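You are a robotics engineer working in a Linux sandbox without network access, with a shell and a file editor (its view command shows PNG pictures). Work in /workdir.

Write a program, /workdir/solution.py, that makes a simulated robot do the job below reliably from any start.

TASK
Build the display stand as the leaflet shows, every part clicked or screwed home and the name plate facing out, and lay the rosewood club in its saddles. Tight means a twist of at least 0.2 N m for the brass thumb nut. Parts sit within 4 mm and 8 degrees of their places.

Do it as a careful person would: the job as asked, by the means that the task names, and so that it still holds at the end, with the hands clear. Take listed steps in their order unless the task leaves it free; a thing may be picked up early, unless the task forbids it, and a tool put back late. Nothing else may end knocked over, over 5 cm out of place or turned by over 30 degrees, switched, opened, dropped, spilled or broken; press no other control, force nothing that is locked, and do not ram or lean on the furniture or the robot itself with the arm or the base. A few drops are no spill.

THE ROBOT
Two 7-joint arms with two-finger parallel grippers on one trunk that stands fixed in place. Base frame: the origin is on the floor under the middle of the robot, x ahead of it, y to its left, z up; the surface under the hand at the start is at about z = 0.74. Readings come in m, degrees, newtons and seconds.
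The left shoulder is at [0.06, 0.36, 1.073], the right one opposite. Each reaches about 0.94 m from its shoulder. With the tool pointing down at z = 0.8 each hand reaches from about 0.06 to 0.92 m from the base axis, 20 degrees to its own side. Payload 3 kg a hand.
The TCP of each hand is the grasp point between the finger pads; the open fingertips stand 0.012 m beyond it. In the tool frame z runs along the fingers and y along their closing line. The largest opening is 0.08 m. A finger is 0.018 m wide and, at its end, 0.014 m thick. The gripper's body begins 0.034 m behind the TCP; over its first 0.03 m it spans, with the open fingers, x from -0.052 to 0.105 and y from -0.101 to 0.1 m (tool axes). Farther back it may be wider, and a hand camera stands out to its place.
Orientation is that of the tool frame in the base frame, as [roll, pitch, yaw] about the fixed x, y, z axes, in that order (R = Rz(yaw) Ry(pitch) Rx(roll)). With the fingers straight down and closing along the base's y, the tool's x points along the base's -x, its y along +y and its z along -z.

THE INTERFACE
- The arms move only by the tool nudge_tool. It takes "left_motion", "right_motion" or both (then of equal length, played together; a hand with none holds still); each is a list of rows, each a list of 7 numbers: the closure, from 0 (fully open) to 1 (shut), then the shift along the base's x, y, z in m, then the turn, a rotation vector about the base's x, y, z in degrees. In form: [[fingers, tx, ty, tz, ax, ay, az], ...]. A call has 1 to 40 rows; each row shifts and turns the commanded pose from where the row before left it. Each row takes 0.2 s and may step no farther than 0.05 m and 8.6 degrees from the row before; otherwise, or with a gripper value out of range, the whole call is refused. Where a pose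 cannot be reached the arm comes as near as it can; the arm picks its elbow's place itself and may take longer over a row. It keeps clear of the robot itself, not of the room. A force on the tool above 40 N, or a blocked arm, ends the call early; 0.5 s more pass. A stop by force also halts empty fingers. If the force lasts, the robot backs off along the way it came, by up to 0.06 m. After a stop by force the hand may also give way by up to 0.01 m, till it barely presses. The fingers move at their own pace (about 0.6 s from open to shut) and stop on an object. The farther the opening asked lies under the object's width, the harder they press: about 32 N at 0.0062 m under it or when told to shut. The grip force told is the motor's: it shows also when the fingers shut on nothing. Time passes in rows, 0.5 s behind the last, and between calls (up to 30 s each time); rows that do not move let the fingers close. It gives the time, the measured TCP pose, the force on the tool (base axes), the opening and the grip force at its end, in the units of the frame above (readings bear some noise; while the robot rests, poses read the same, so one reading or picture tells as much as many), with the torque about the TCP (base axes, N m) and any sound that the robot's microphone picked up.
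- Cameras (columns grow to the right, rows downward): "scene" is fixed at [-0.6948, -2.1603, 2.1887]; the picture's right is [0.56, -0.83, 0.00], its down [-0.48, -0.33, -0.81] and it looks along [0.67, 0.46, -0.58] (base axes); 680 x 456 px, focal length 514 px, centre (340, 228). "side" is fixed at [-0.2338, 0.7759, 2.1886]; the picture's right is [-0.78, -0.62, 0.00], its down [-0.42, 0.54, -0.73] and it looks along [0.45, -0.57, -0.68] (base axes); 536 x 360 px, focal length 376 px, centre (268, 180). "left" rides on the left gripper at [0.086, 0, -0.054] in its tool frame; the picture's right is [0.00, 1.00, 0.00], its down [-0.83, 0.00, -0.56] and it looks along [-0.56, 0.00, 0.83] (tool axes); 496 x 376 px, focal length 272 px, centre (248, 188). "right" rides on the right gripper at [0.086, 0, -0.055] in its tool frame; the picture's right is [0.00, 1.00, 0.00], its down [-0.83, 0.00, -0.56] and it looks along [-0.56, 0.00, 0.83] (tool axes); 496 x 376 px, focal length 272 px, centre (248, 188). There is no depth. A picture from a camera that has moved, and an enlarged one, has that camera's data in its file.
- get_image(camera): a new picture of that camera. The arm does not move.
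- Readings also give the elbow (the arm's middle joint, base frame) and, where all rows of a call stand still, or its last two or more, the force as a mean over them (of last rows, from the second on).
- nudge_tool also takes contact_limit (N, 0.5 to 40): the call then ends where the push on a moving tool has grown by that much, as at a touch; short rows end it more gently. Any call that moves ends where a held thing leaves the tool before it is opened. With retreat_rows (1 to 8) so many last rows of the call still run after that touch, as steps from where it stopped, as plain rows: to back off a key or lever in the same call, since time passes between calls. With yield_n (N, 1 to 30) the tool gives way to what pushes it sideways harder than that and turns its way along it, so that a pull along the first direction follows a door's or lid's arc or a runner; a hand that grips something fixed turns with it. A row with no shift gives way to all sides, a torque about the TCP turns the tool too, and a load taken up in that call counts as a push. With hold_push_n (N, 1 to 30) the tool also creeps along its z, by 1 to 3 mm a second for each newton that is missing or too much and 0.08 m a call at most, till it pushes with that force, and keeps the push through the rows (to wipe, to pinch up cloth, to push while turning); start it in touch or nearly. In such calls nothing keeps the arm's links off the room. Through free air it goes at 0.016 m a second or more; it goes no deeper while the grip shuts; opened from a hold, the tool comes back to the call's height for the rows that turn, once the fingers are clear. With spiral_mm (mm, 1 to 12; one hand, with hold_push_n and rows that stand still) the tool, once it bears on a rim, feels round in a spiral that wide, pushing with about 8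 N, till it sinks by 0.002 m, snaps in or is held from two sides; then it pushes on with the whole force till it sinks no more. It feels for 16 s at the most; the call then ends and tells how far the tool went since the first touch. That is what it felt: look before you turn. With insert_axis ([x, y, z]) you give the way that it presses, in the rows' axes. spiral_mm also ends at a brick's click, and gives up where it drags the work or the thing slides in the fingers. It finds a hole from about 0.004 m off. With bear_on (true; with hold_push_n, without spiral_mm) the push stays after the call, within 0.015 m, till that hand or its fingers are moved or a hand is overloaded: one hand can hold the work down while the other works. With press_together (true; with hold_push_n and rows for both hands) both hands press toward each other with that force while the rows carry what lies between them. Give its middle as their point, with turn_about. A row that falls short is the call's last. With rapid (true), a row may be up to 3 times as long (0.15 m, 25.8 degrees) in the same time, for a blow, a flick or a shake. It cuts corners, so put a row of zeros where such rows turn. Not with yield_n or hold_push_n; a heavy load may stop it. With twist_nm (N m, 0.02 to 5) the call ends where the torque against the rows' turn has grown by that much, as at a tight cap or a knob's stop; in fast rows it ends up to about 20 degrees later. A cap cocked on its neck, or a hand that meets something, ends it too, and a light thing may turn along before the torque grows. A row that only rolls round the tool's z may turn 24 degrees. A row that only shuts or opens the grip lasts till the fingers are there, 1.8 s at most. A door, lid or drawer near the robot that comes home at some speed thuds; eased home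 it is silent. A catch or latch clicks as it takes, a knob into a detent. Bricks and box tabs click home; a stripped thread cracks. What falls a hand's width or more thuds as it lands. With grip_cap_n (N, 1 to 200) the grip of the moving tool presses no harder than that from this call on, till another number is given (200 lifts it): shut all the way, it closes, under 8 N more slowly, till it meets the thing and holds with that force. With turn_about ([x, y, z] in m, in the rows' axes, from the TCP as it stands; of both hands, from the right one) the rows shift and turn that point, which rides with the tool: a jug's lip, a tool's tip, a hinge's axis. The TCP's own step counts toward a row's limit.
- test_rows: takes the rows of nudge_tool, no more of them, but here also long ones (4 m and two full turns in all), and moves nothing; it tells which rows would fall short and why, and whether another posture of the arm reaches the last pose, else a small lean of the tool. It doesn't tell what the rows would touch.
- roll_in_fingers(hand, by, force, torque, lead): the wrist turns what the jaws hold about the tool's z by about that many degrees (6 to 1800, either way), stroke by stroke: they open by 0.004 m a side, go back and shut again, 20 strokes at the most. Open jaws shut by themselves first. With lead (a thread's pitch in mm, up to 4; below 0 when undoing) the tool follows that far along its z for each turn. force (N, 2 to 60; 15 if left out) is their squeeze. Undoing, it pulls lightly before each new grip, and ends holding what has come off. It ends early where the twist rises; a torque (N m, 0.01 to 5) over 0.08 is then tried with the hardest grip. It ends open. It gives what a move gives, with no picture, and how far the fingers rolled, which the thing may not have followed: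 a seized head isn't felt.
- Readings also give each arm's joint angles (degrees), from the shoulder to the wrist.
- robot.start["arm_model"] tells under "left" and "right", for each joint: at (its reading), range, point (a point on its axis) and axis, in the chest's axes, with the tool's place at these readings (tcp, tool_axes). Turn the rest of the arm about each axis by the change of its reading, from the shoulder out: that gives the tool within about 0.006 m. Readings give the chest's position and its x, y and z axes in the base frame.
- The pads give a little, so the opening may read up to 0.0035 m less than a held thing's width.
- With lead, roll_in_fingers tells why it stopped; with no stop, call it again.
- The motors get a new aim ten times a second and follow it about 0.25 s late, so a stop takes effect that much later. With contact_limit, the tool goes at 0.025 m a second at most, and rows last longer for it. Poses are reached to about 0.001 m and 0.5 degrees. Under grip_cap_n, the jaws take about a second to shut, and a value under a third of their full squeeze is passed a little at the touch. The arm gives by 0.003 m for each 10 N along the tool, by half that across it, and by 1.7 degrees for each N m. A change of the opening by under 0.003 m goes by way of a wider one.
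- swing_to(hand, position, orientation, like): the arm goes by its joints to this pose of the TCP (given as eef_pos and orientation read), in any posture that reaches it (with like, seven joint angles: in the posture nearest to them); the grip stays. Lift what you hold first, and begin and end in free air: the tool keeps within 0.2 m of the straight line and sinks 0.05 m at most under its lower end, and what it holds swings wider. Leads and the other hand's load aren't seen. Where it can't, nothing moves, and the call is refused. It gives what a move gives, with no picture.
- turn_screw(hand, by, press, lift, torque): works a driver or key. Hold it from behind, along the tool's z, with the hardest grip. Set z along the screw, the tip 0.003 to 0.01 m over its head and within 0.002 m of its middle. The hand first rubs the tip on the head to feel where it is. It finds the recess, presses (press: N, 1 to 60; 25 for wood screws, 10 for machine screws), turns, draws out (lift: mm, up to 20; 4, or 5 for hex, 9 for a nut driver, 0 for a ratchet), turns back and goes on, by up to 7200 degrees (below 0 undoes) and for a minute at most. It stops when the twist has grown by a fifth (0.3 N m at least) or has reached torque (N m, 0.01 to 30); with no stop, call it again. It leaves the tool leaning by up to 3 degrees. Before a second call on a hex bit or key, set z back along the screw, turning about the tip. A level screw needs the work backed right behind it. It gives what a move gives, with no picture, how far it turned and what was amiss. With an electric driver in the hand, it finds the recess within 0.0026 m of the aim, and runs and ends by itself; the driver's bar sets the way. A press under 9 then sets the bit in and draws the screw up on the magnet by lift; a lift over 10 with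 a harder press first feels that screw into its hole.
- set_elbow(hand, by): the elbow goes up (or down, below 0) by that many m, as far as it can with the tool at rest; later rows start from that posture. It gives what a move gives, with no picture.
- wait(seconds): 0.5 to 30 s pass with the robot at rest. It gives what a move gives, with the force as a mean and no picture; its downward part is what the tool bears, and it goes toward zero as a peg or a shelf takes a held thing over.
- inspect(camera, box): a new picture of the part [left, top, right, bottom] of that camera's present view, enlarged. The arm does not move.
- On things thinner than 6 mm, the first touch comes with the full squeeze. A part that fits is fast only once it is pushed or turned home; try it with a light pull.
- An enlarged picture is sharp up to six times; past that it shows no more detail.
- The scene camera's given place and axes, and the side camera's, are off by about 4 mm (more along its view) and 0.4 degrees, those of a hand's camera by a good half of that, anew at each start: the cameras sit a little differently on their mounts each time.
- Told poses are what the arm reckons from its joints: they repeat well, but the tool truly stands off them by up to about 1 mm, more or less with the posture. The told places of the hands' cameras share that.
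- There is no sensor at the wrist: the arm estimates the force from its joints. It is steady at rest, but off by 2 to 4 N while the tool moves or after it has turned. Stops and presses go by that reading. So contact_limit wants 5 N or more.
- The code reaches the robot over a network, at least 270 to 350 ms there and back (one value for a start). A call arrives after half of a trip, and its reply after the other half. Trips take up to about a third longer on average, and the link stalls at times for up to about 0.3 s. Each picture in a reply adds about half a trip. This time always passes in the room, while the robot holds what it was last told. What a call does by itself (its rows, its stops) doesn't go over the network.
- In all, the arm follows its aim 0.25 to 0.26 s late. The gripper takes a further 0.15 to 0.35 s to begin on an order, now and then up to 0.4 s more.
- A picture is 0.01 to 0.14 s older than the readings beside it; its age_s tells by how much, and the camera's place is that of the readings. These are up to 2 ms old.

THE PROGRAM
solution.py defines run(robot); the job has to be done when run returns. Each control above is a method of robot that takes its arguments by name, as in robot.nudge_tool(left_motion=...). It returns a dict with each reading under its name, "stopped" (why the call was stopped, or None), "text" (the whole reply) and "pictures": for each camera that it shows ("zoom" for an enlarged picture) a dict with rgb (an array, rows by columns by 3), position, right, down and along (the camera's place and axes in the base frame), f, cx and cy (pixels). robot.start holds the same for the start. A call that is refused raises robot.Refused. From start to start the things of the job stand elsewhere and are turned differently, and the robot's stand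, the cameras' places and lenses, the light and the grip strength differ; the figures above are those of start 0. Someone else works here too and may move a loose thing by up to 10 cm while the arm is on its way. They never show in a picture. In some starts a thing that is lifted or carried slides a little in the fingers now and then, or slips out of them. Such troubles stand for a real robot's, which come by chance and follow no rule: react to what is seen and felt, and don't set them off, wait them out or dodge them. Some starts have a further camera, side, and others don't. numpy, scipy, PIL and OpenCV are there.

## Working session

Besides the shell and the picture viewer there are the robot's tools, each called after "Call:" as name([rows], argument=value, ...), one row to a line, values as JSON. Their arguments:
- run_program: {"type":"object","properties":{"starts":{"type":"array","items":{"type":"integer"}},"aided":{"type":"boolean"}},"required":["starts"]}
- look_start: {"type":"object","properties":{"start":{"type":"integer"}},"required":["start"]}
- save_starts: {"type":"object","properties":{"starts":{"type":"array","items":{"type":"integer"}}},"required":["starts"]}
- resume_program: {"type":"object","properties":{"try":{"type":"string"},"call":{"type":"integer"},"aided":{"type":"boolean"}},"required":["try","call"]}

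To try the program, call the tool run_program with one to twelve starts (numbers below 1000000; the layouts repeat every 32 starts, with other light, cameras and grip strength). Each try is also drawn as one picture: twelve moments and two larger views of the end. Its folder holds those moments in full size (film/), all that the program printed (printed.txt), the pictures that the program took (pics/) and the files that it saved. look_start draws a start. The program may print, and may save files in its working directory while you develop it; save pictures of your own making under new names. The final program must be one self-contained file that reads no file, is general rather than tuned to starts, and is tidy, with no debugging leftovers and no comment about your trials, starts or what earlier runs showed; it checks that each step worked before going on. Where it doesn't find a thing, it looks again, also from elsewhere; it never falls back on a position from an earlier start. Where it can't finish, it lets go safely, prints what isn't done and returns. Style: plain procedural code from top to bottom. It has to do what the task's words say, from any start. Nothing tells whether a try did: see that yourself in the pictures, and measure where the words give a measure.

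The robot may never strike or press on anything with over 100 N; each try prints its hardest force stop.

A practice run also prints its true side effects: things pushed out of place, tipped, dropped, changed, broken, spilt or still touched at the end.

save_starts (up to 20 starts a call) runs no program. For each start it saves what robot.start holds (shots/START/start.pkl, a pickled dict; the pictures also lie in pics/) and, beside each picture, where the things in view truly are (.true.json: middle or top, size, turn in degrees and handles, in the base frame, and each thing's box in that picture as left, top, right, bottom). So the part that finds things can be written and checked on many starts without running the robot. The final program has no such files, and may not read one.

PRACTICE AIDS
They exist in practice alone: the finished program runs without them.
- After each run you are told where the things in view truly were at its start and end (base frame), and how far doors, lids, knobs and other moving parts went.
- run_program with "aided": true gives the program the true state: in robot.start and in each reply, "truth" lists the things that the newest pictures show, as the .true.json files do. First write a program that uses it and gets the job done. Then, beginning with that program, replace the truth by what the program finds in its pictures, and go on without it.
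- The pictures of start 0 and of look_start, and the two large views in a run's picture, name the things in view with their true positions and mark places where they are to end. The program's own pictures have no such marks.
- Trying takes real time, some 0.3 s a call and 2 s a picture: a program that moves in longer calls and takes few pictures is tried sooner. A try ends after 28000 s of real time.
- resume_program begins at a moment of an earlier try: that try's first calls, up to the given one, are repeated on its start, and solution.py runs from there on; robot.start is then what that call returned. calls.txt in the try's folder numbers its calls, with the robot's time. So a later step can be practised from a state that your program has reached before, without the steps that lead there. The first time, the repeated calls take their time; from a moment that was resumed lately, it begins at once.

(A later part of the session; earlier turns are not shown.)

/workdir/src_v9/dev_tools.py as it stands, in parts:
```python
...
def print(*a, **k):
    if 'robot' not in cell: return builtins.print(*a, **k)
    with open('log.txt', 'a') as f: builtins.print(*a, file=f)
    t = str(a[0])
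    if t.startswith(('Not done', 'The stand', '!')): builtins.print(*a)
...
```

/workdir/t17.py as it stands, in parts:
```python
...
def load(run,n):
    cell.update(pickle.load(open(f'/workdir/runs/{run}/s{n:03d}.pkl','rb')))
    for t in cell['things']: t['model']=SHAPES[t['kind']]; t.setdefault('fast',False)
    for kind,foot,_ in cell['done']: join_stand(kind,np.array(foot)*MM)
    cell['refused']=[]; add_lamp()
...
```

Call:
run_program(starts=[180,181,182,183,184,185,186,187,188,189], aided=false)

```text
start 180: the program ran to its end; ended at 1760 s after 736 calls; force stops 0; side effects: none; picture: runs/042_start180/film.png
truly, at the start (base frame, m): walnut plinth middle [0.586, -0.001, 0.764], turned -84.0 degrees; red leather panel middle [0.533, -0.33, 0.755], turned 0.0 degrees; wooden token middle [0.325, 0.194, 0.751], turned 128.0 degrees; silver washer middle [0.723, -0.295, 0.744], turned -23.0 degrees; name plate middle [0.393, 0.352, 0.764], turned -90.0 degrees; silver washer middle [0.6, -0.44, 0.748], turned -157.0 degrees; rosewood club middle [0.408, -0.01, 0.774], turned -90.0 degrees; slim pillar middle [0.626, 0.48, 0.777], turned 46.0 degrees; brass thumb nut middle [0.595, -0.529, 0.748], turned 159.0 degrees; stout pillar middle [0.623, 0.317, 0.782], turned -90.0 degrees; small saddle middle [0.363, 0.478, 0.752], turned 90.0 degrees; large saddle middle [0.523, 0.32, 0.756], turned -90.0 degrees; brass tray middle [0.508, -0.372, 0.747], turned -90.0 degrees; pillar tray middle [0.508, 0.352, 0.748], turned -90.0 degrees; leaflet middle [0.825, -0.012, 0.873], turned -86.0 degrees
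truly, at the end (base frame, m): walnut plinth middle [0.586, 0.0, 0.764], turned -84.0 degrees; red leather panel middle [0.598, 0.002, 0.768], turned 96.0 degrees; wooden token middle [0.598, 0.002, 0.775], turned -83.0 degrees; silver washer middle [0.608, -0.083, 0.776], turned -4.0 degrees; name plate middle [0.542, -0.005, 0.772], turned -84.0 degrees; rosewood club middle [0.592, 0.023, 0.866], turned -84.0 degrees; slim pillar middle [0.579, 0.175, 0.79], turned 96.0 degrees; brass thumb nut middle [0.607, -0.083, 0.789], turned 53.0 degrees; stout pillar middle [0.617, -0.173, 0.79], turned -84.0 degrees; silver concho middle [0.556, -0.114, 0.768], turned -40.0 degrees; large saddle middle [0.617, -0.173, 0.832], turned 96.0 degrees; brass tray middle [0.508, -0.372, 0.747], turned -90.0 degrees; pillar tray middle [0.508, 0.352, 0.748], turned -90.0 degrees
The stand is built and the club is on it.

start 181: the program ran to its end; ended at 1847 s after 722 calls; force stops 0; side effects: none; picture: runs/042_start181/film.png
truly, at the start (base frame, m): walnut plinth middle [0.764, 0.127, 0.764], turned -91.0 degrees; red leather panel middle [0.733, -0.18, 0.755], turned 0.0 degrees; wooden token middle [0.776, 0.606, 0.751], turned 74.0 degrees; silver washer middle [0.589, -0.357, 0.744], turned 136.0 degrees; name plate middle [0.593, 0.502, 0.764], turned -90.0 degrees; silver washer middle [0.794, -0.261, 0.748], turned -139.0 degrees; rosewood club middle [0.579, 0.151, 0.774], turned -92.0 degrees; slim pillar middle [0.928, 0.567, 0.777], turned 22.0 degrees; brass thumb nut middle [0.915, -0.336, 0.748], turned -11.0 degrees; brass thumb nut middle [0.528, -0.208, 0.748], turned -9.0 degrees; silver concho middle [0.645, -0.257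, 0.757], turned -87.0 degrees; stout pillar middle [0.823, 0.467, 0.782], turned -90.0 degrees; small saddle middle [0.733, 0.552, 0.756], turned -90.0 degrees; silver concho middle [0.872, -0.112, 0.753], turned -50.0 degrees; large saddle middle [0.723, 0.47, 0.756], turned -90.0 degrees; brass tray middle [0.708, -0.222, 0.747], turned -90.0 degrees
truly, at the end (base frame, m): walnut plinth middle [0.76, 0.128, 0.764], turned -91.0 degrees; red leather panel middle [0.773, 0.127, 0.768], turned 90.0 degrees; wooden token middle [0.773, 0.127, 0.775], turned -92.0 degrees; silver washer middle [0.772, 0.042, 0.776], turned 149.0 degrees; name plate middle [0.717, 0.128, 0.772], turned -91.0 degrees; silver washer middle [0.774, 0.213, 0.776], turned -103.0 degrees; rosewood club middle [0.772, 0.151, 0.866], turned -91.0 degrees; slim pillar middle [0.775, 0.303, 0.79], turned 89.0 degrees; brass thumb nut middle [0.771, 0.043, 0.789], turned -73.0 degrees; silver concho middle [0.717, 0.018, 0.768], turned -118.0 degrees; stout pillar middle [0.77, -0.047, 0.79], turned -90.0 degrees; small saddle middle [0.775, 0.303, 0.832], turned -91.0 degrees; large saddle middle [0.77, -0.047, 0.832], turned 89.0 degrees
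The stand is built and the club is on it.

start 182: the program ran to its end; ended at 1742 s after 691 calls; force stops 0; side effects: none; picture: runs/042_start182/film.png
truly, at the start (base frame, m): walnut plinth middle [0.696, 0.14, 0.764], turned -89.0 degrees; red leather panel middle [0.683, -0.18, 0.755], turned 0.0 degrees; wooden token middle [0.548, 0.624, 0.751], turned -143.0 degrees; silver washer middle [0.793, -0.372, 0.744], turned 71.0 degrees; name plate middle [0.543, 0.502, 0.764], turned -90.0 degrees; silver washer middle [0.706, -0.253, 0.748], turned -22.0 degrees; rosewood club middle [0.558, 0.14, 0.774], turned -90.0 degrees; slim pillar middle [0.592, 0.477, 0.781], turned 69.0 degrees; brass thumb nut middle [0.563, -0.274, 0.752], turned -1.0 degrees; brass thumb nut middle [0.851, -0.252, 0.748], turned 61.0 degrees; silver concho middle [0.476, 0.01, 0.753], turned 130.0 degrees; stout pillar middle [0.695, 0.667, 0.777], turned -130.0 degrees; small saddle middle [0.91, 0.574, 0.752], turned 94.0 degrees; silver concho middle [0.465, -0.102, 0.753], turned -4.0 degrees; large saddle middle [0.673, 0.47, 0.756], turned -90.0 degrees; brass tray middle [0.658, -0.222, 0.747], turned -90.0 degrees
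truly, at the end (base frame, m): walnut plinth middle [0.696, 0.139, 0.764], turned -89.0 degrees; red leather panel middle [0.709, 0.139, 0.768], turned 91.0 degrees; wooden token middle [0.709, 0.139, 0.775], turned -90.0 degrees; silver washer middle [0.709, 0.055, 0.776], turned 5.0 degrees; name plate middle [0.652, 0.138, 0.772], turned -89.0 degrees; rosewood club middle [0.705, 0.163, 0.866], turned -89.0 degrees; slim pillar middle [0.705, 0.315, 0.79], turned 91.0 degrees; brass thumb nut middle [0.707, 0.225, 0.789], turned 166.0 degrees; brass thumb nut middle [0.71, 0.055, 0.789], turned 5.0 degrees; silver concho middle [0.656, 0.029, 0.768], turned 86.0 degrees; stout pillar middle [0.711, -0.035, 0.79], turned 91.0 degrees; small saddle middle [0.705, 0.315, 0.832], turned -89.0 degrees; silver concho middle [0.653, 0.249, 0.768], turned 72.0 degrees; large saddle middle [0.711, -0.035, 0.832], turned -89.0 degrees; pillar tray middle [0.658, 0.502, 0.748], turned -90.0 degrees
The stand is built and the club is on it.

start 183: the program ran to its end; ended at 1953 s after 792 calls; force stops 1, the hardest at 40 N; side effects: none; picture: runs/042_start183/film.png
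truly, at the start (base frame, m): walnut plinth middle [0.668, -0.01, 0.764], turned -90.0 degrees; red leather panel middle [0.633, -0.33, 0.755], turned 0.0 degrees; wooden token middle [0.422, 0.197, 0.751], turned -43.0 degrees; silver washer middle [0.511, -0.524, 0.744], turned 53.0 degrees; name plate middle [0.493, 0.352, 0.764], turned -90.0 degrees; silver washer middle [0.785, -0.258, 0.744], turned -12.0 degrees; rosewood club middle [0.508, -0.01, 0.774], turned -90.0 degrees; slim pillar middle [0.533, 0.369, 0.781], turned 125.0 degrees; brass thumb nut middle [0.425, -0.153, 0.748], turned 127.0 degrees; brass thumb nut middle [0.475, -0.305, 0.752], turned 156.0 degrees; silver concho middle [0.426, -0.244, 0.753], turned -52.0 degrees; stout pillar middle [0.786, 0.184, 0.777], turned -13.0 degrees; small saddle middle [0.774, 0.47, 0.752], turned 91.0 degrees; silver concho middle [0.726, -0.489, 0.753], turned -166.0 degrees; large saddle middle [0.623, 0.32, 0.756], turned -90.0 degrees; pillar tray middle [0.608, 0.352, 0.748], turned -90.0 degrees
truly, at the end (base frame, m): walnut plinth middle [0.665, -0.011, 0.764], turned -91.0 degrees; red leather panel middle [0.677, -0.011, 0.768], turned 89.0 degrees; wooden token middle [0.678, -0.01, 0.775], turned -91.0 degrees; silver washer middle [0.676, -0.096, 0.776], turned 95.0 degrees; name plate middle [0.621, -0.011, 0.772], turned -91.0 degrees; rosewood club middle [0.674, 0.01, 0.866], turned -90.0 degrees; slim pillar middle [0.678, 0.163, 0.79], turned 90.0 degrees; brass thumb nut middle [0.676, -0.097, 0.789], turned -6.0 degrees; brass thumb nut middle [0.678, 0.073, 0.789], turned 38.0 degrees; silver concho middle [0.624, 0.099, 0.768], turned 22.0 degrees; stout pillar middle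 [0.675, -0.187, 0.79], turned 89.0 degrees; small saddle middle [0.678, 0.163, 0.832], turned 89.0 degrees; silver concho middle [0.622, -0.121, 0.768], turned 178.0 degrees; large saddle middle [0.675, -0.187, 0.832], turned 90.0 degrees; brass tray middle [0.608, -0.372, 0.747], turned -90.0 degrees; pillar tray middle [0.608, 0.352, 0.748], turned -90.0 degrees
The stand is built and the club is on it.

start 184: the program ran to its end; ended at 1703 s after 712 calls; force stops 0; side effects: none; picture: runs/042_start184/film.png
truly, at the start (base frame, m): walnut plinth middle [0.726, 0.006, 0.764], turned -88.0 degrees; red leather panel middle [0.683, -0.33, 0.755], turned 0.0 degrees; wooden token middle [0.623, 0.497, 0.751], turned 152.0 degrees; silver washer middle [0.512, -0.534, 0.744], turned -16.0 degrees; name plate middle [0.543, 0.352, 0.764], turned -90.0 degrees; silver washer middle [0.752, -0.526, 0.744], turned -32.0 degrees; rosewood club middle [0.558, -0.01, 0.774], turned -90.0 degrees; slim pillar middle [0.469, 0.202, 0.777], turned 153.0 degrees; brass thumb nut middle [0.537, -0.332, 0.752], turned -52.0 degrees; brass thumb nut middle [0.843, -0.209, 0.748], turned -18.0 degrees; stout pillar middle [0.773, 0.317, 0.782], turned -90.0 degrees; small saddle middle [0.758, 0.525, 0.752], turned -74.0 degrees; silver concho middle [0.599, -0.394, 0.757], turned -91.0 degrees; large saddle middle [0.673, 0.32, 0.756], turned -90.0 degrees; brass tray middle [0.658, -0.372, 0.747], turned -90.0 degrees; pillar tray middle [0.658, 0.352, 0.748], turned -90.0 degrees
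truly, at the end (base frame, m): walnut plinth middle [0.725, 0.005, 0.764], turned -88.0 degrees; red leather panel middle [0.738, 0.006, 0.768], turned 92.0 degrees; wooden token middle [0.738, 0.006, 0.775], turned -88.0 degrees; silver washer middle [0.734, 0.091, 0.776], turned -14.0 degrees; name plate middle [0.681, 0.004, 0.772], turned -88.0 degrees; silver washer middle [0.741, -0.079, 0.776], turned 4.0 degrees; rosewood club middle [0.734, 0.027, 0.866], turned -88.0 degrees; slim pillar middle [0.73, 0.181, 0.79], turned 93.0 degrees; brass thumb nut middle [0.741, -0.079, 0.789], turned 175.0 degrees; brass thumb nut middle [0.734, 0.091, 0.789], turned -85.0 degrees; silver concho middle [0.679, 0.114, 0.768], turned -84.0 degrees; stout pillar middle [0.744, -0.169, 0.79], turned 92.0 degrees; small saddle middle [0.73, 0.181, 0.832], turned -88.0 degrees; silver concho middle [0.688, -0.106, 0.768], turned -98.0 degrees; large saddle middle [0.744, -0.169, 0.832], turned -88.0 degrees
truly, parts that move: brown carton back bottom flap turns from 90 (shut) to 0 (open) degrees: 0 at the start, 0 to 0 on the way, 0 at the end; brown carton back wall turns from 90 (shut) to 0 (open) degrees: 178 at the start, 178 to 178 on the way, 178 at the end; brown carton left bottom flap turns from 90 (shut) to 0 (open) degrees: 0 at the start, 0 to 0 on the way, 0 at the end; brown carton left wall turns from 90 (shut) to 0 (open) degrees: 2 at the start, 2 to 2 on the way, 2 at the end
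The stand is built and the club is on it.

start 185: the program ran to its end; ended at 1703 s after 710 calls; force stops 0; side effects: none; picture: runs/042_start185/film.png
truly, at the start (base frame, m): walnut plinth middle [0.722, -0.002, 0.764], turned -89.0 degrees; red leather panel middle [0.683, -0.33, 0.755], turned 0.0 degrees; wooden token middle [0.818, 0.46, 0.751], turned -110.0 degrees; silver washer middle [0.842, -0.159, 0.744], turned 103.0 degrees; name plate middle [0.539, 0.364, 0.764], turned -93.0 degrees; silver washer middle [0.865, -0.492, 0.744], turned -158.0 degrees; rosewood club middle [0.515, -0.016, 0.774], turned -90.0 degrees; slim pillar middle [0.584, 0.51, 0.777], turned -108.0 degrees; brass thumb nut middle [0.548, -0.477, 0.748], turned -31.0 degrees; brass thumb nut middle [0.744, -0.516, 0.748], turned 9.0 degrees; silver concho middle [0.805, -0.418, 0.757], turned -169.0 degrees; stout pillar middle [0.586, 0.312, 0.781], turned 9.0 degrees; small saddle middle [0.661, 0.532, 0.752], turned -144.0 degrees; silver concho middle [0.468, -0.3, 0.753], turned 29.0 degrees; large saddle middle [0.667, 0.326, 0.756], turned -93.0 degrees; pillar tray middle [0.654, 0.358, 0.748], turned -93.0 degrees
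truly, at the end (base frame, m): walnut plinth middle [0.721, -0.002, 0.764], turned -90.0 degrees; red leather panel middle [0.734, -0.002, 0.768], turned 90.0 degrees; wooden token middle [0.734, -0.002, 0.775], turned -91.0 degrees; silver washer middle [0.733, 0.084, 0.776], turned 119.0 degrees; name plate middle [0.678, -0.002, 0.772], turned -90.0 degrees; silver washer middle [0.734, -0.087, 0.776], turned 136.0 degrees; rosewood club middle [0.73, 0.02, 0.866], turned -90.0 degrees; slim pillar middle [0.732, 0.173, 0.79], turned -90.0 degrees; brass thumb nut middle [0.733, 0.083, 0.789], turned -162.0 degrees; brass thumb nut middle [0.734, -0.087, 0.789], turned -108.0 degrees; silver concho middle [0.679, 0.108, 0.768], turned -66.0 degrees; stout pillar middle [0.735, -0.177, 0.79], turned -90.0 degrees; small saddle middle [0.732, 0.173, 0.832], turned -89.0 degrees; silver concho middle [0.68, -0.112, 0.768], turned 44.0 degrees; large saddle middle [0.735, -0.177, 0.832], turned -90.0 degrees
The stand is built and the club is on it.

start 186: the program ran to its end; ended at 1734 s after 731 calls; force stops 0; side effects: none; picture: runs/042_start186/film.png
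truly, at the start (base frame, m): walnut plinth middle [0.655, 0.092, 0.764], turned -87.0 degrees; red leather panel middle [0.633, -0.23, 0.755], turned 0.0 degrees; wooden token middle [0.684, 0.583, 0.751], turned -127.0 degrees; silver washer middle [0.48, -0.39, 0.744], turned -166.0 degrees; name plate middle [0.493, 0.452, 0.764], turned -90.0 degrees; silver washer middle [0.561, -0.403, 0.744], turned 6.0 degrees; rosewood club middle [0.504, 0.085, 0.774], turned -90.0 degrees; slim pillar middle [0.537, 0.564, 0.777], turned 22.0 degrees; brass thumb nut middle [0.709, -0.336, 0.752], turned 148.0 degrees; brass thumb nut middle [0.675, -0.424, 0.748], turned -95.0 degrees; stout pillar middle [0.425, 0.505, 0.778], turned 72.0 degrees; small saddle middle [0.845, 0.546, 0.752], turned 84.0 degrees; silver concho middle [0.47, -0.445, 0.753], turned -86.0 degrees; large saddle middle [0.623, 0.42, 0.756], turned -90.0 degrees; brass tray middle [0.608, -0.272, 0.747], turned -90.0 degrees; leaflet middle [0.906, 0.098, 0.873], turned -86.0 degrees
truly, at the end (base frame, m): walnut plinth middle [0.645, 0.085, 0.764], turned -84.0 degrees; red leather panel middle [0.657, 0.086, 0.768], turned 96.0 degrees; wooden token middle [0.657, 0.086, 0.775], turned -86.0 degrees; name plate middle [0.601, 0.08, 0.772], turned -84.0 degrees; silver washer middle [0.665, 0.002, 0.776], turned 40.0 degrees; rosewood club middle [0.652, 0.108, 0.866], turned -84.0 degrees; slim pillar middle [0.639, 0.26, 0.79], turned -84.0 degrees; brass thumb nut middle [0.665, 0.001, 0.789], turned 155.0 degrees; silver concho middle [0.592, 0.19, 0.768], turned 55.0 degrees; stout pillar middle [0.674, -0.088, 0.79], turned 95.0 degrees; silver concho middle [0.614, -0.029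, 0.768], turned -66.0 degrees; large saddle middle [0.674, -0.088, 0.832], turned -84.0 degrees; pillar tray middle [0.608, 0.452, 0.748], turned -90.0 degrees
truly, parts that move: brown carton left bottom flap turns from 90 (shut) to 0 (open) degrees: 0 at the start, 0 to 0 on the way, 0 at the end
The stand is built and the club is on it.

start 187: the program ran to its end; ended at 1907 s after 772 calls; force stops 0; side effects: none; picture: runs/042_start187/film.png
truly, at the start (base frame, m): walnut plinth middle [0.672, 0.109, 0.764], turned -91.0 degrees; red leather panel middle [0.633, -0.23, 0.755], turned 0.0 degrees; wooden token middle [0.708, 0.589, 0.751], turned -125.0 degrees; silver washer middle [0.814, -0.209, 0.744], turned -35.0 degrees; name plate middle [0.493, 0.452, 0.764], turned -90.0 degrees; silver washer middle [0.657, -0.426, 0.744], turned -43.0 degrees; rosewood club middle [0.5, 0.083, 0.774], turned -90.0 degrees; slim pillar middle [0.723, 0.497, 0.782], turned -90.0 degrees; brass thumb nut middle [0.828, -0.417, 0.748], turned -140.0 degrees; silver concho middle [0.42, -0.114, 0.753], turned 9.0 degrees; stout pillar middle [0.87, 0.388, 0.777], turned -1.0 degrees; small saddle middle [0.631, 0.611, 0.752], turned 175.0 degrees; silver concho middle [0.641, -0.294, 0.757], turned -33.0 degrees; large saddle middle [0.623, 0.42, 0.756], turned -90.0 degrees; brass tray middle [0.608, -0.272, 0.747], turned -90.0 degrees; pillar tray middle [0.608, 0.452, 0.748], turned -90.0 degrees
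truly, at the end (base frame, m): walnut plinth middle [0.688, 0.115, 0.764], turned -95.0 degrees; red leather panel middle [0.701, 0.115, 0.768], turned 85.0 degrees; wooden token middle [0.701, 0.114, 0.775], turned -97.0 degrees; name plate middle [0.645, 0.119, 0.772], turned -95.0 degrees; silver washer middle [0.693, 0.03, 0.776], turned -56.0 degrees; rosewood club middle [0.699, 0.138, 0.866], turned -95.0 degrees; slim pillar middle [0.716, 0.288, 0.79], turned -95.0 degrees; brass thumb nut middle [0.708, 0.199, 0.789], turned -106.0 degrees; brass thumb nut middle [0.693, 0.029, 0.789], turned 153.0 degrees; silver concho middle [0.656, 0.228, 0.768], turned 19.0 degrees; stout pillar middle [0.685, -0.06, 0.79], turned 85.0 degrees; small saddle middle [0.716, 0.288, 0.832], turned 85.0 degrees; silver concho middle [0.637, 0.009, 0.768], turned -38.0 degrees; large saddle middle [0.685, -0.06, 0.832], turned -95.0 degrees; pillar tray middle [0.608, 0.452, 0.748], turned -90.0 degrees
The stand is built and the club is on it.

start 188: the program ran to its end; ended at 1734 s after 701 calls; force stops 0; side effects: none; picture: runs/042_start188/film.png
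truly, at the start (base frame, m): walnut plinth middle [0.751, -0.009, 0.764], turned -92.0 degrees; red leather panel middle [0.733, -0.33, 0.755], turned 0.0 degrees; wooden token middle [0.656, 0.493, 0.751], turned 120.0 degrees; silver washer middle [0.875, -0.185, 0.744], turned -112.0 degrees; name plate middle [0.593, 0.352, 0.764], turned -90.0 degrees; silver washer middle [0.918, -0.281, 0.744], turned 2.0 degrees; rosewood club middle [0.574, -0.008, 0.774], turned -93.0 degrees; slim pillar middle [0.625, 0.368, 0.781], turned 20.0 degrees; brass thumb nut middle [0.817, -0.52, 0.748], turned -48.0 degrees; brass thumb nut middle [0.655, -0.503, 0.748], turned -134.0 degrees; silver concho middle [0.64, -0.424, 0.757], turned -145.0 degrees; stout pillar middle [0.777, 0.516, 0.777], turned 10.0 degrees; small saddle middle [0.733, 0.402, 0.756], turned -90.0 degrees; silver concho middle [0.57, -0.303, 0.757], turned -92.0 degrees; large saddle middle [0.723, 0.32, 0.756], turned -90.0 degrees; pillar tray middle [0.708, 0.352, 0.748], turned -90.0 degrees
truly, at the end (base frame, m): walnut plinth middle [0.749, -0.009, 0.764], turned -92.0 degrees; red leather panel middle [0.762, -0.009, 0.768], turned 88.0 degrees; wooden token middle [0.762, -0.009, 0.775], turned -93.0 degrees; silver washer middle [0.758, -0.093, 0.776], turned 146.0 degrees; name plate middle [0.706, -0.008, 0.772], turned -92.0 degrees; silver washer middle [0.765, 0.075, 0.776], turned -46.0 degrees; rosewood club middle [0.759, 0.014, 0.866], turned -92.0 degrees; slim pillar middle [0.768, 0.166, 0.79], turned 87.0 degrees; brass thumb nut middle [0.764, 0.076, 0.789], turned -141.0 degrees; brass thumb nut middle [0.758, -0.094, 0.789], turned 118.0 degrees; silver concho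 middle [0.704, -0.117, 0.768], turned -147.0 degrees; stout pillar middle [0.755, -0.184, 0.79], turned -92.0 degrees; small saddle middle [0.768, 0.166, 0.832], turned -92.0 degrees; silver concho middle [0.711, 0.103, 0.768], turned -124.0 degrees; large saddle middle [0.755, -0.184, 0.832], turned 88.0 degrees
The stand is built and the club is on it.

start 189: the program ran to its end; ended at 1659 s after 665 calls; force stops 0; side effects: none; picture: runs/042_start189/film.png
truly, at the start (base frame, m): walnut plinth middle [0.717, 0.062, 0.764], turned -90.0 degrees; red leather panel middle [0.683, -0.28, 0.755], turned 0.0 degrees; wooden token middle [0.554, 0.546, 0.751], turned 7.0 degrees; silver washer middle [0.697, -0.482, 0.744], turned -24.0 degrees; name plate middle [0.543, 0.402, 0.764], turned -90.0 degrees; silver washer middle [0.795, -0.476, 0.744], turned 99.0 degrees; rosewood club middle [0.54, 0.037, 0.774], turned -91.0 degrees; slim pillar middle [0.589, 0.329, 0.781], turned 108.0 degrees; brass thumb nut middle [0.612, -0.452, 0.748], turned -113.0 degrees; brass thumb nut middle [0.46, -0.358, 0.748], turned -179.0 degrees; silver concho middle [0.525, -0.471, 0.753], turned -123.0 degrees; stout pillar middle [0.74, 0.565, 0.777], turned 3.0 degrees; small saddle middle [0.683, 0.452, 0.756], turned -90.0 degrees; silver concho middle [0.478, -0.278, 0.753], turned 27.0 degrees; large saddle middle [0.673, 0.37, 0.756], turned -90.0 degrees; brass tray middle [0.658, -0.322, 0.747], turned -90.0 degrees
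truly, at the end (base frame, m): walnut plinth middle [0.717, 0.061, 0.764], turned -90.0 degrees; red leather panel middle [0.729, 0.061, 0.768], turned 90.0 degrees; wooden token middle [0.73, 0.061, 0.775], turned -91.0 degrees; silver washer middle [0.73, -0.023, 0.776], turned 20.0 degrees; name plate middle [0.673, 0.061, 0.772], turned -90.0 degrees; silver washer middle [0.729, 0.146, 0.776], turned 173.0 degrees; rosewood club middle [0.727, 0.084, 0.866], turned -90.0 degrees; slim pillar middle [0.728, 0.236, 0.79], turned 90.0 degrees; brass thumb nut middle [0.73, -0.024, 0.789], turned 87.0 degrees; brass thumb nut middle [0.729, 0.146, 0.789], turned 103.0 degrees; silver concho middle [0.676, -0.049, 0.768], turned -107.0 degrees; stout pillar middle [0.73, -0.114, 0.79], turned 90.0 degrees; small saddle middle [0.728, 0.236, 0.832], turned -90.0 degrees; silver concho middle [0.675, 0.171, 0.768], turned 79.0 degrees; large saddle middle [0.73, -0.114, 0.832], turned -90.0 degrees
The stand is built and the club is on it.
```

```bash
cd /workdir && ls runs/042_start180 runs/042_start180/film; ls runs/042_start180/pics | tail -8; tail -5 runs/042_start180/calls.txt; cat runs/042_start183/printed.txt; grep -v "^[0-9]* [0-9.]* s [a-z_]*$" runs/042_start183/calls.txt | head; python -c "
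import cv2; print(cv2.imread('runs/042_start180/film.png').shape)"
```

```text
runs/042_start180:
calls.txt
film
film.png
pics
printed.txt
solution.py

runs/042_start180/film:
00_0s.png
01_36s.png
02_97s.png
03_189s.png
04_265s.png
05_432s.png
06_597s.png
07_924s.png
08_1089s.png
09_1275s.png
10_1570s.png
11_1760s.png
786_zoom.json
786_zoom.png
789_zoom.json
789_zoom.png
792_zoom.json
792_zoom.png
794_zoom.json
794_zoom.png
732 1745.6 s inspect
733 1750.8 s nudge_tool
734 1751.1 s inspect
735 1757.2 s nudge_tool
736 1759.4 s swing_to
The stand is built and the club is on it.
(1000, 1280, 3)
```

View /workdir/runs/042_start180/film.png

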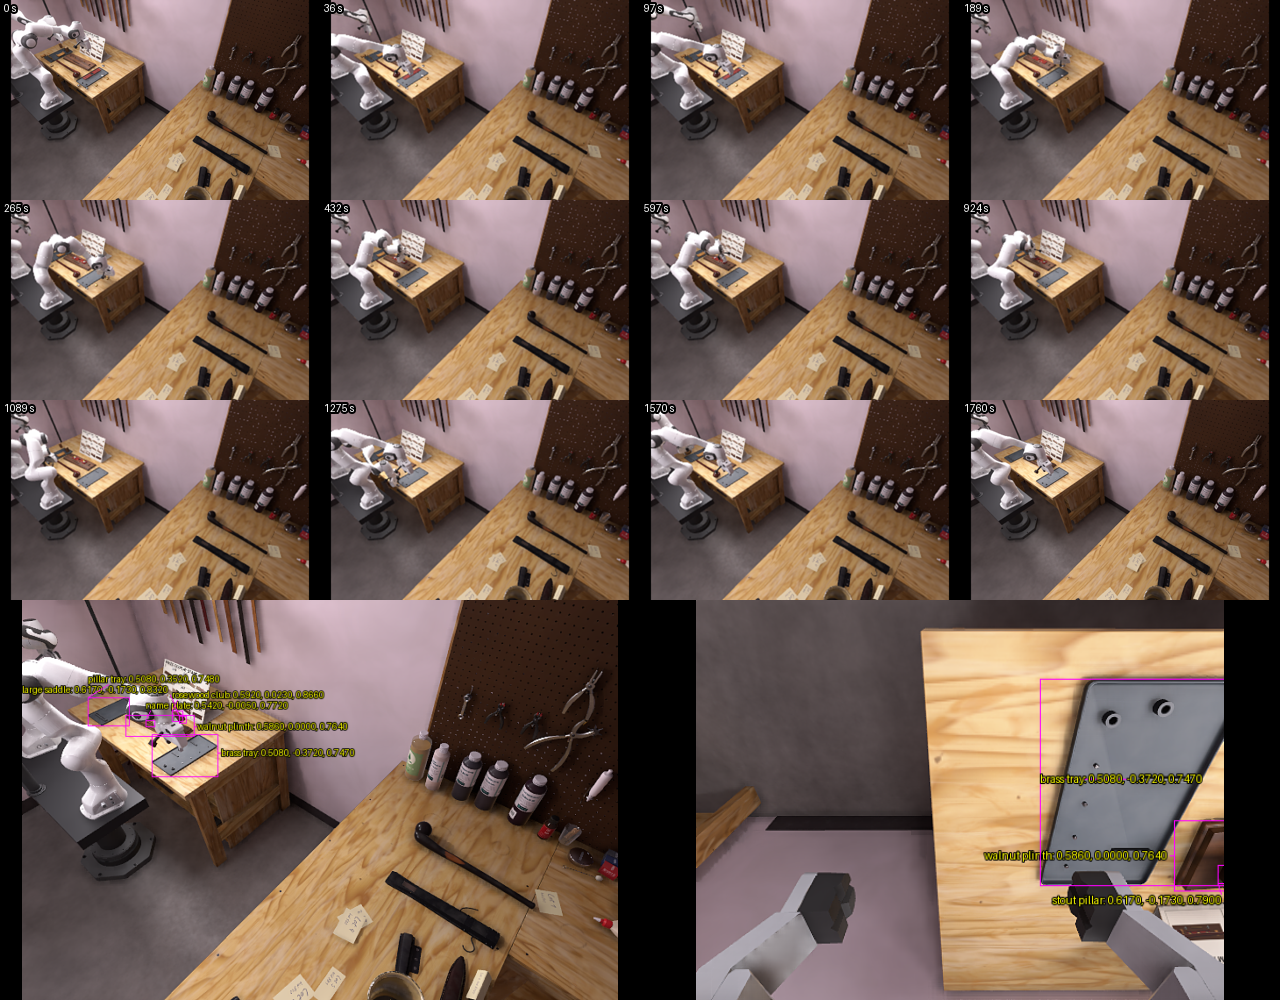

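```bash
cd /workdir && cat > t38.py <<'E'
import cv2,numpy as np,glob,json,sys
runs=sorted(glob.glob(f'runs/{sys.argv[1]}_*')); rows=[]
for r in runs:
    fs=sorted(glob.glob(r+'/pics/*_zoom.png'),key=lambda f:int(f.split('/')[-1].split('_')[0]))[-12:]
    js=[json.load(open(f[:-3]+'json')) for f in fs]
    idx=sorted(range(12),key=lambda i:js[i]['f']/js[i]['cx'])[:3]
    idx=sorted(idx,key=lambda i:js[i]['position'][0])
    ims=[cv2.resize(cv2.imread(fs[i]),(560,424),interpolation=cv2.INTER_AREA) for i in idx]
    cv2.putText(ims[0],r[-3:],(5,25),0,0.9,(0,255,0),2); rows.append(ims)
for k,name in enumerate(('m.png','m2.png')):
    t=[row[0] for row in rows[5*k:5*k+5]]+[rows[5*k][2]]
    cv2.imwrite(name,np.vstack([np.hstack(t[:3]),np.hstack(t[3:])]))
E
python t38.py 042
```

```text
(no output)
```

View /workdir/m.png

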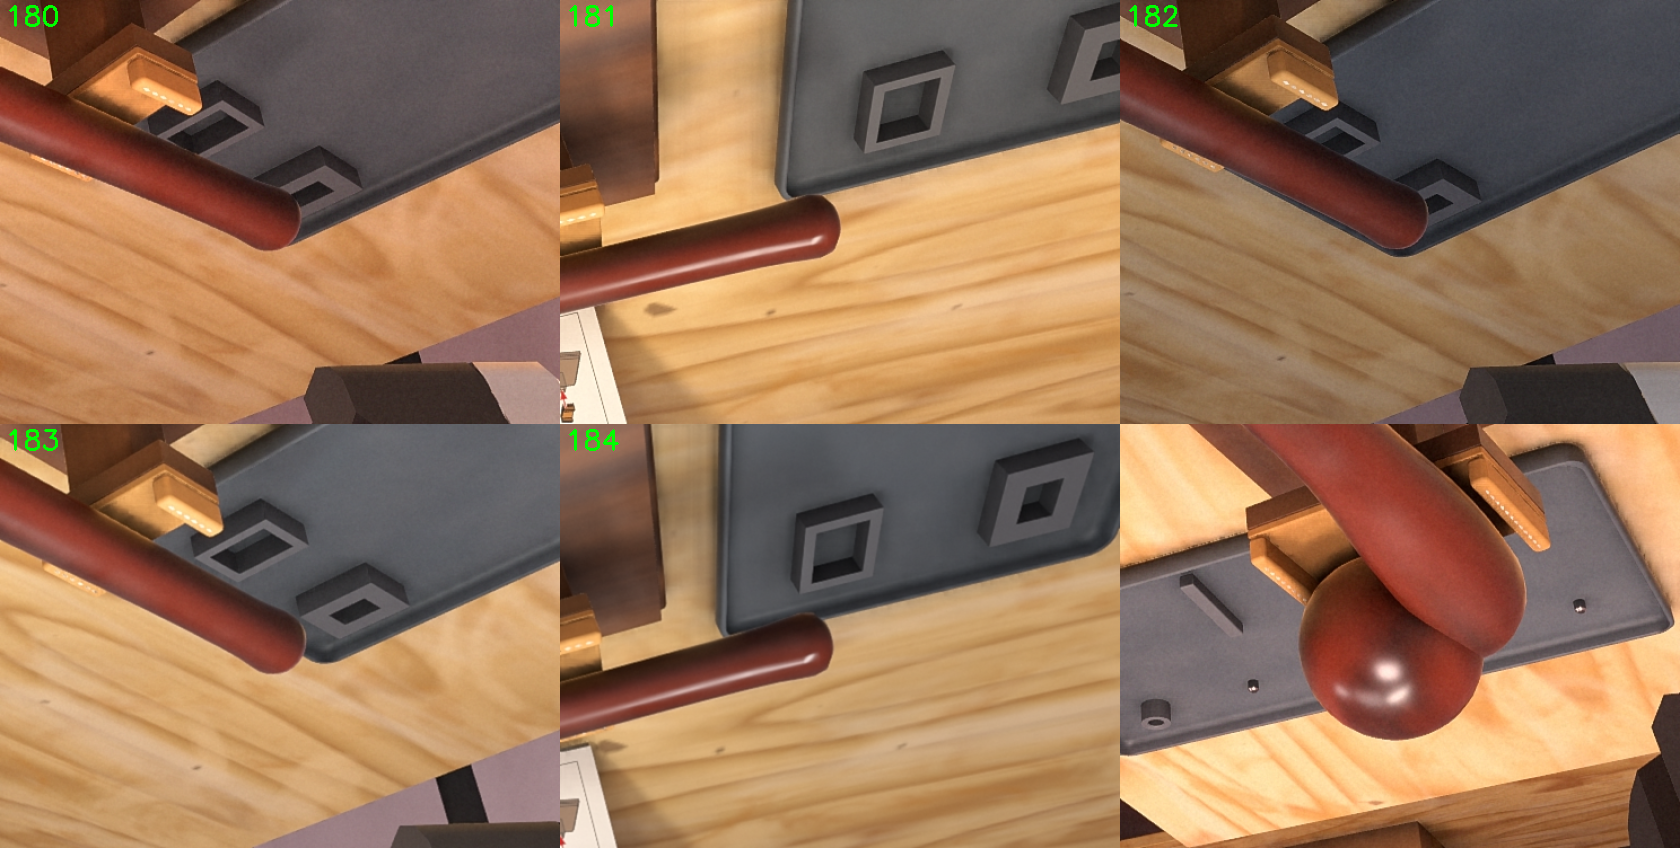

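View /workdir/m2.png

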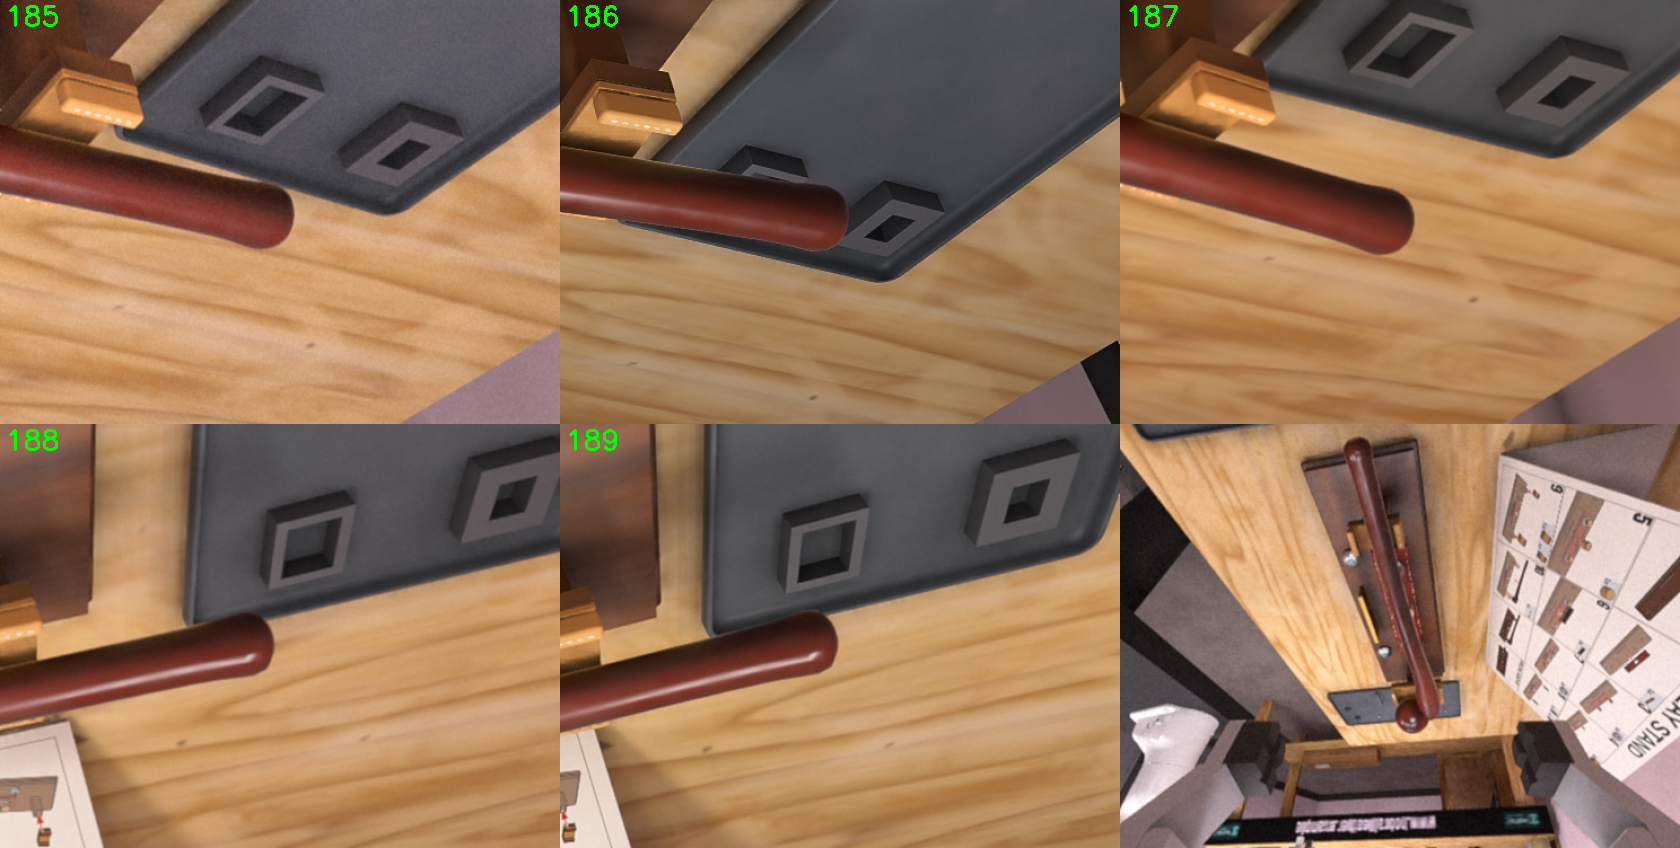

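```bash
cd /workdir && cat > t38.py <<'E'
import cv2,numpy as np,glob,json,sys
runs=sorted(glob.glob(f'runs/{sys.argv[1]}_*')); t=[]
for r in runs:
    fs=sorted(glob.glob(r+'/pics/*_zoom.png'),key=lambda f:int(f.split('/')[-1].split('_')[0]))[-12:]
    js=[json.load(open(f[:-3]+'json')) for f in fs]
    i=max((0,3,6),key=lambda i:js[i]['along'][0])
    im=cv2.imread(fs[i])
    if js[i]['down'][2]>0 or js[i]['along'][2]<0 and js[i]['down'][0]>0: im=im[::-1,::-1].copy()
    im=cv2.resize(im,(560,424),interpolation=cv2.INTER_AREA)
    cv2.putText(im,r[-3:],(5,25),0,0.9,(0,255,0),2); t.append(im)
t+=[t[0]*0]*2
for k,name in enumerate(('m.png','m2.png')):
    cv2.imwrite(name,np.vstack([np.hstack(t[6*k:6*k+3]),np.hstack(t[6*k+3:6*k+6])]))
E
python t38.py 042
```

```text
(no output)
```

View /workdir/m.png

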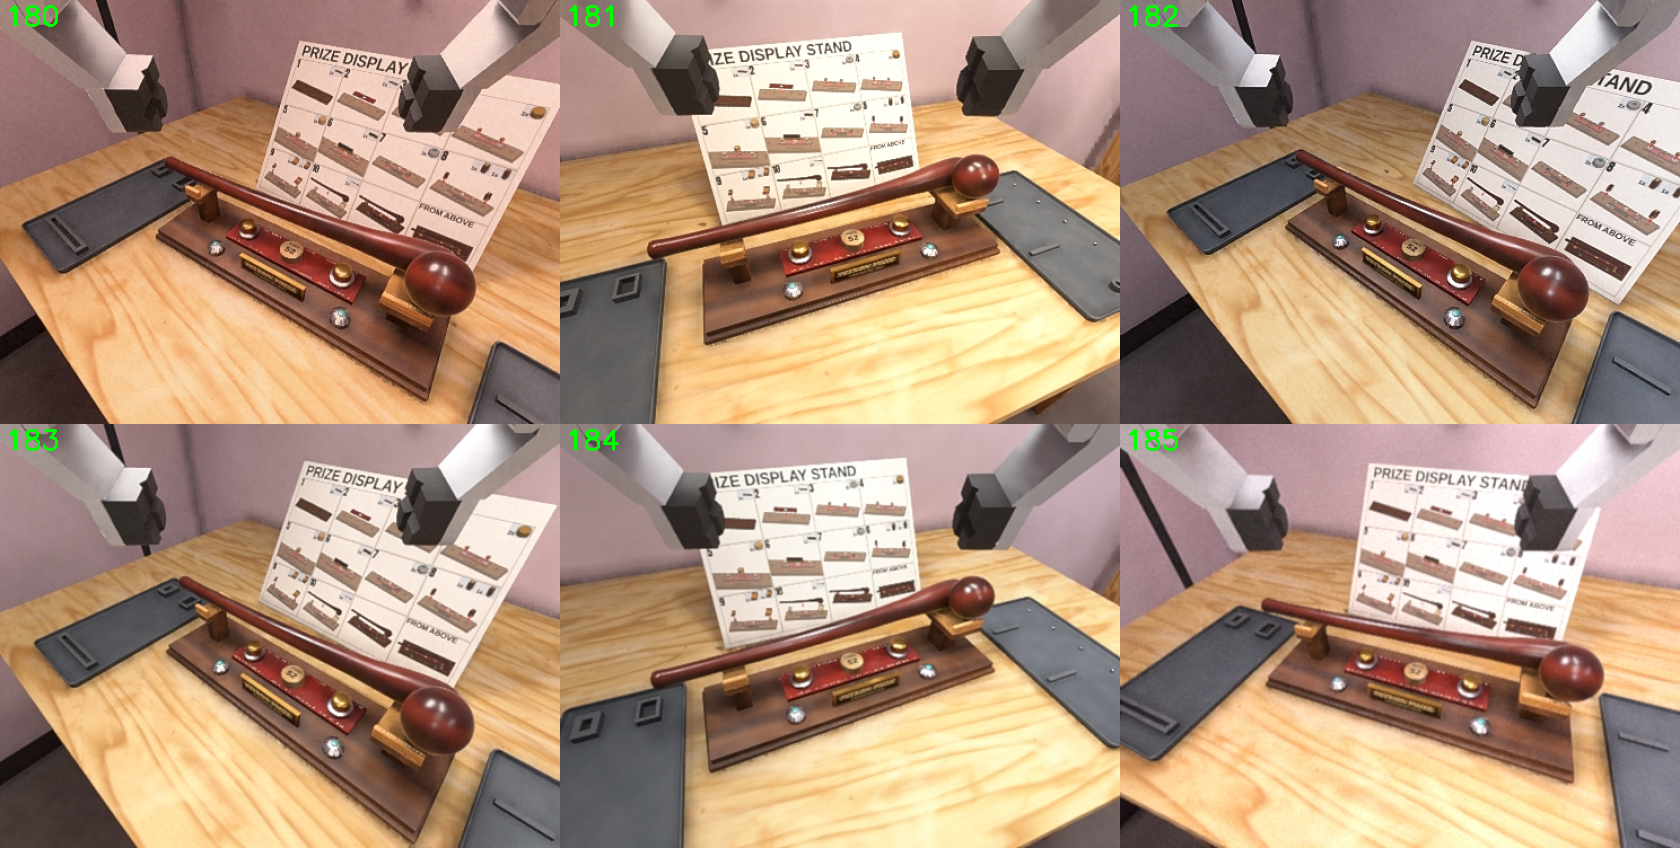

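View /workdir/m2.png

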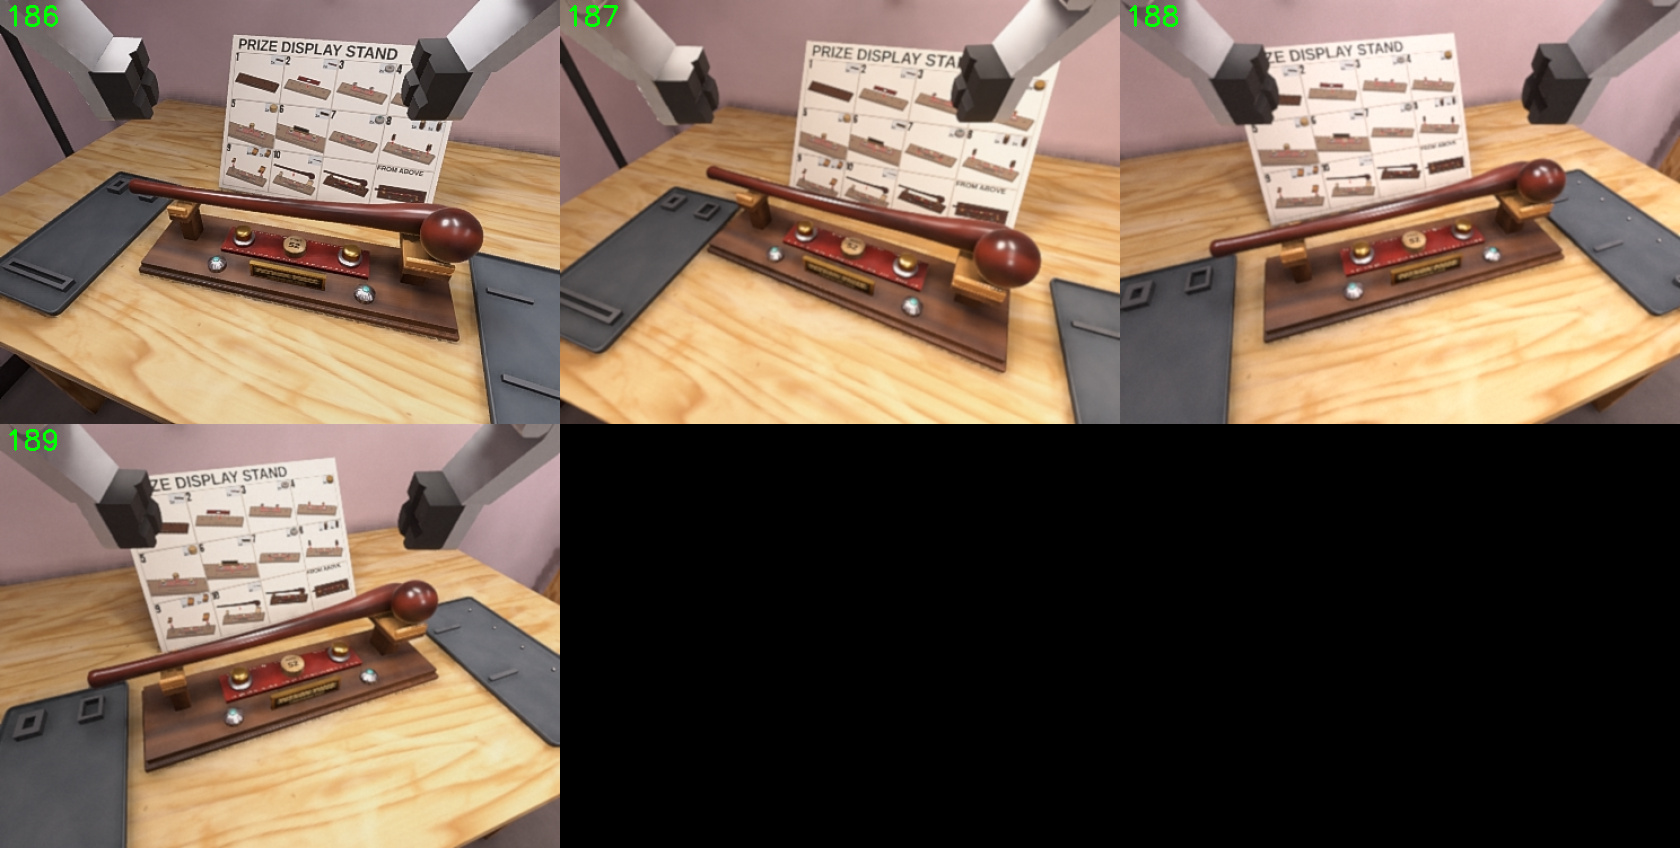

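```bash
cd /workdir && cat > t39.py <<'E'
import sys,re,glob,json
for r in sys.argv[1:]:
    L=[l.split() for l in open(f'runs/{r}/calls.txt')]
    fs=sorted(glob.glob(f'runs/{r}/pics/*.json'),key=lambda f:int(f.split('/')[-1].split('_')[0])); fs=[f for f in fs if not f.split('/')[-1].startswith('000')]
    s=''.join(l[3][0] for l in L); print(r,len(fs),s.count('i')+s.count('g'))
    cuts=[0]+[m.start() for m in re.finditer(r'(?<!t)t',s)]+[len(s)]
    for a,b in zip(cuts,cuts[1:]):
        k=s[:a].count('i')+s[:a].count('g')
        print('  ',a+1,L[a][1],fs[min(k,len(fs)-1)].split('/')[-1][:3],re.sub(r'n{4,}',lambda m:f'n{len(m.group())}',s[a:b]))
E
python t39.py 042_start189 042_start183
```

```text
042_start189 153 153
   1 3.5 008 nsnnniniingngngngngngnnniniingngngngngngngngngnngngngns
   56 133.0 076 ttninin5gngin5gi
   78 179.1 102 ttninin5gngin5gi
   100 223.7 128 ttninin5in5
   117 267.9 147 ttninin4gngin5gin
   139 315.4 172 ttninin5gngin102inng
   260 654.0 306 ttninin5in5
   277 698.0 324 ttninin4gngin110inng
   405 1052.1 459 ttninin5gngin5gininini
   433 1136.1 489 ttninin4gngin8gnininins
   464 1205.7 521 ttninin5gngin6gn
   487 1254.0 544 ttninin5gngin5g
   508 1305.5 566 ttninin4gngin5g
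   528 1341.7 587 ttninin5gngin5g
   549 1391.2 608 ttninin4gngin5g
   569 1431.4 629 ttninin4in4
   584 1466.9 644 ttninin5gngin5gnsniiiniiiniiinininin
   626 1574.8 688 ttninin4gngin4gniiiniiiniiinnininins
042_start183 177 177
   1 3.7 007 n4iniingngngngngngnnniniingngngngngngngngngnngngngn
   54 130.1 072 ttninin5gngin5gi
   76 174.2 098 ttninin5gngin5gi
   98 217.9 123 ttninin4gngin6gin
   121 266.5 150 ttninin4gngin141inngns
   282 705.3 333 ttn5inininngngngngngngngngngnngngngngngngngngngninini
   338 865.4 388 ttninin4in5inini
   359 914.8 410 ttninin5gngin150inng
   528 1365.9 586 ttninin4gngin5ginninini
   556 1426.2 615 ttninin4gngin8gnnininins
   588 1507.2 648 ttninin4gngin5gn
   609 1550.7 670 ttninin5gngin6g
   631 1597.6 692 ttninin4gngin6g
   652 1637.5 714 ttninin5in5s
   670 1687.2 732 ttninin4gngin5gn
   691 1730.0 754 ttninin4gngin5g
   711 1769.5 774 ttninin5gngin5gniiiniiiniiinsnininin
   753 1866.0 817 ttninin4gngin4gniiiniiiniiinnininins
```

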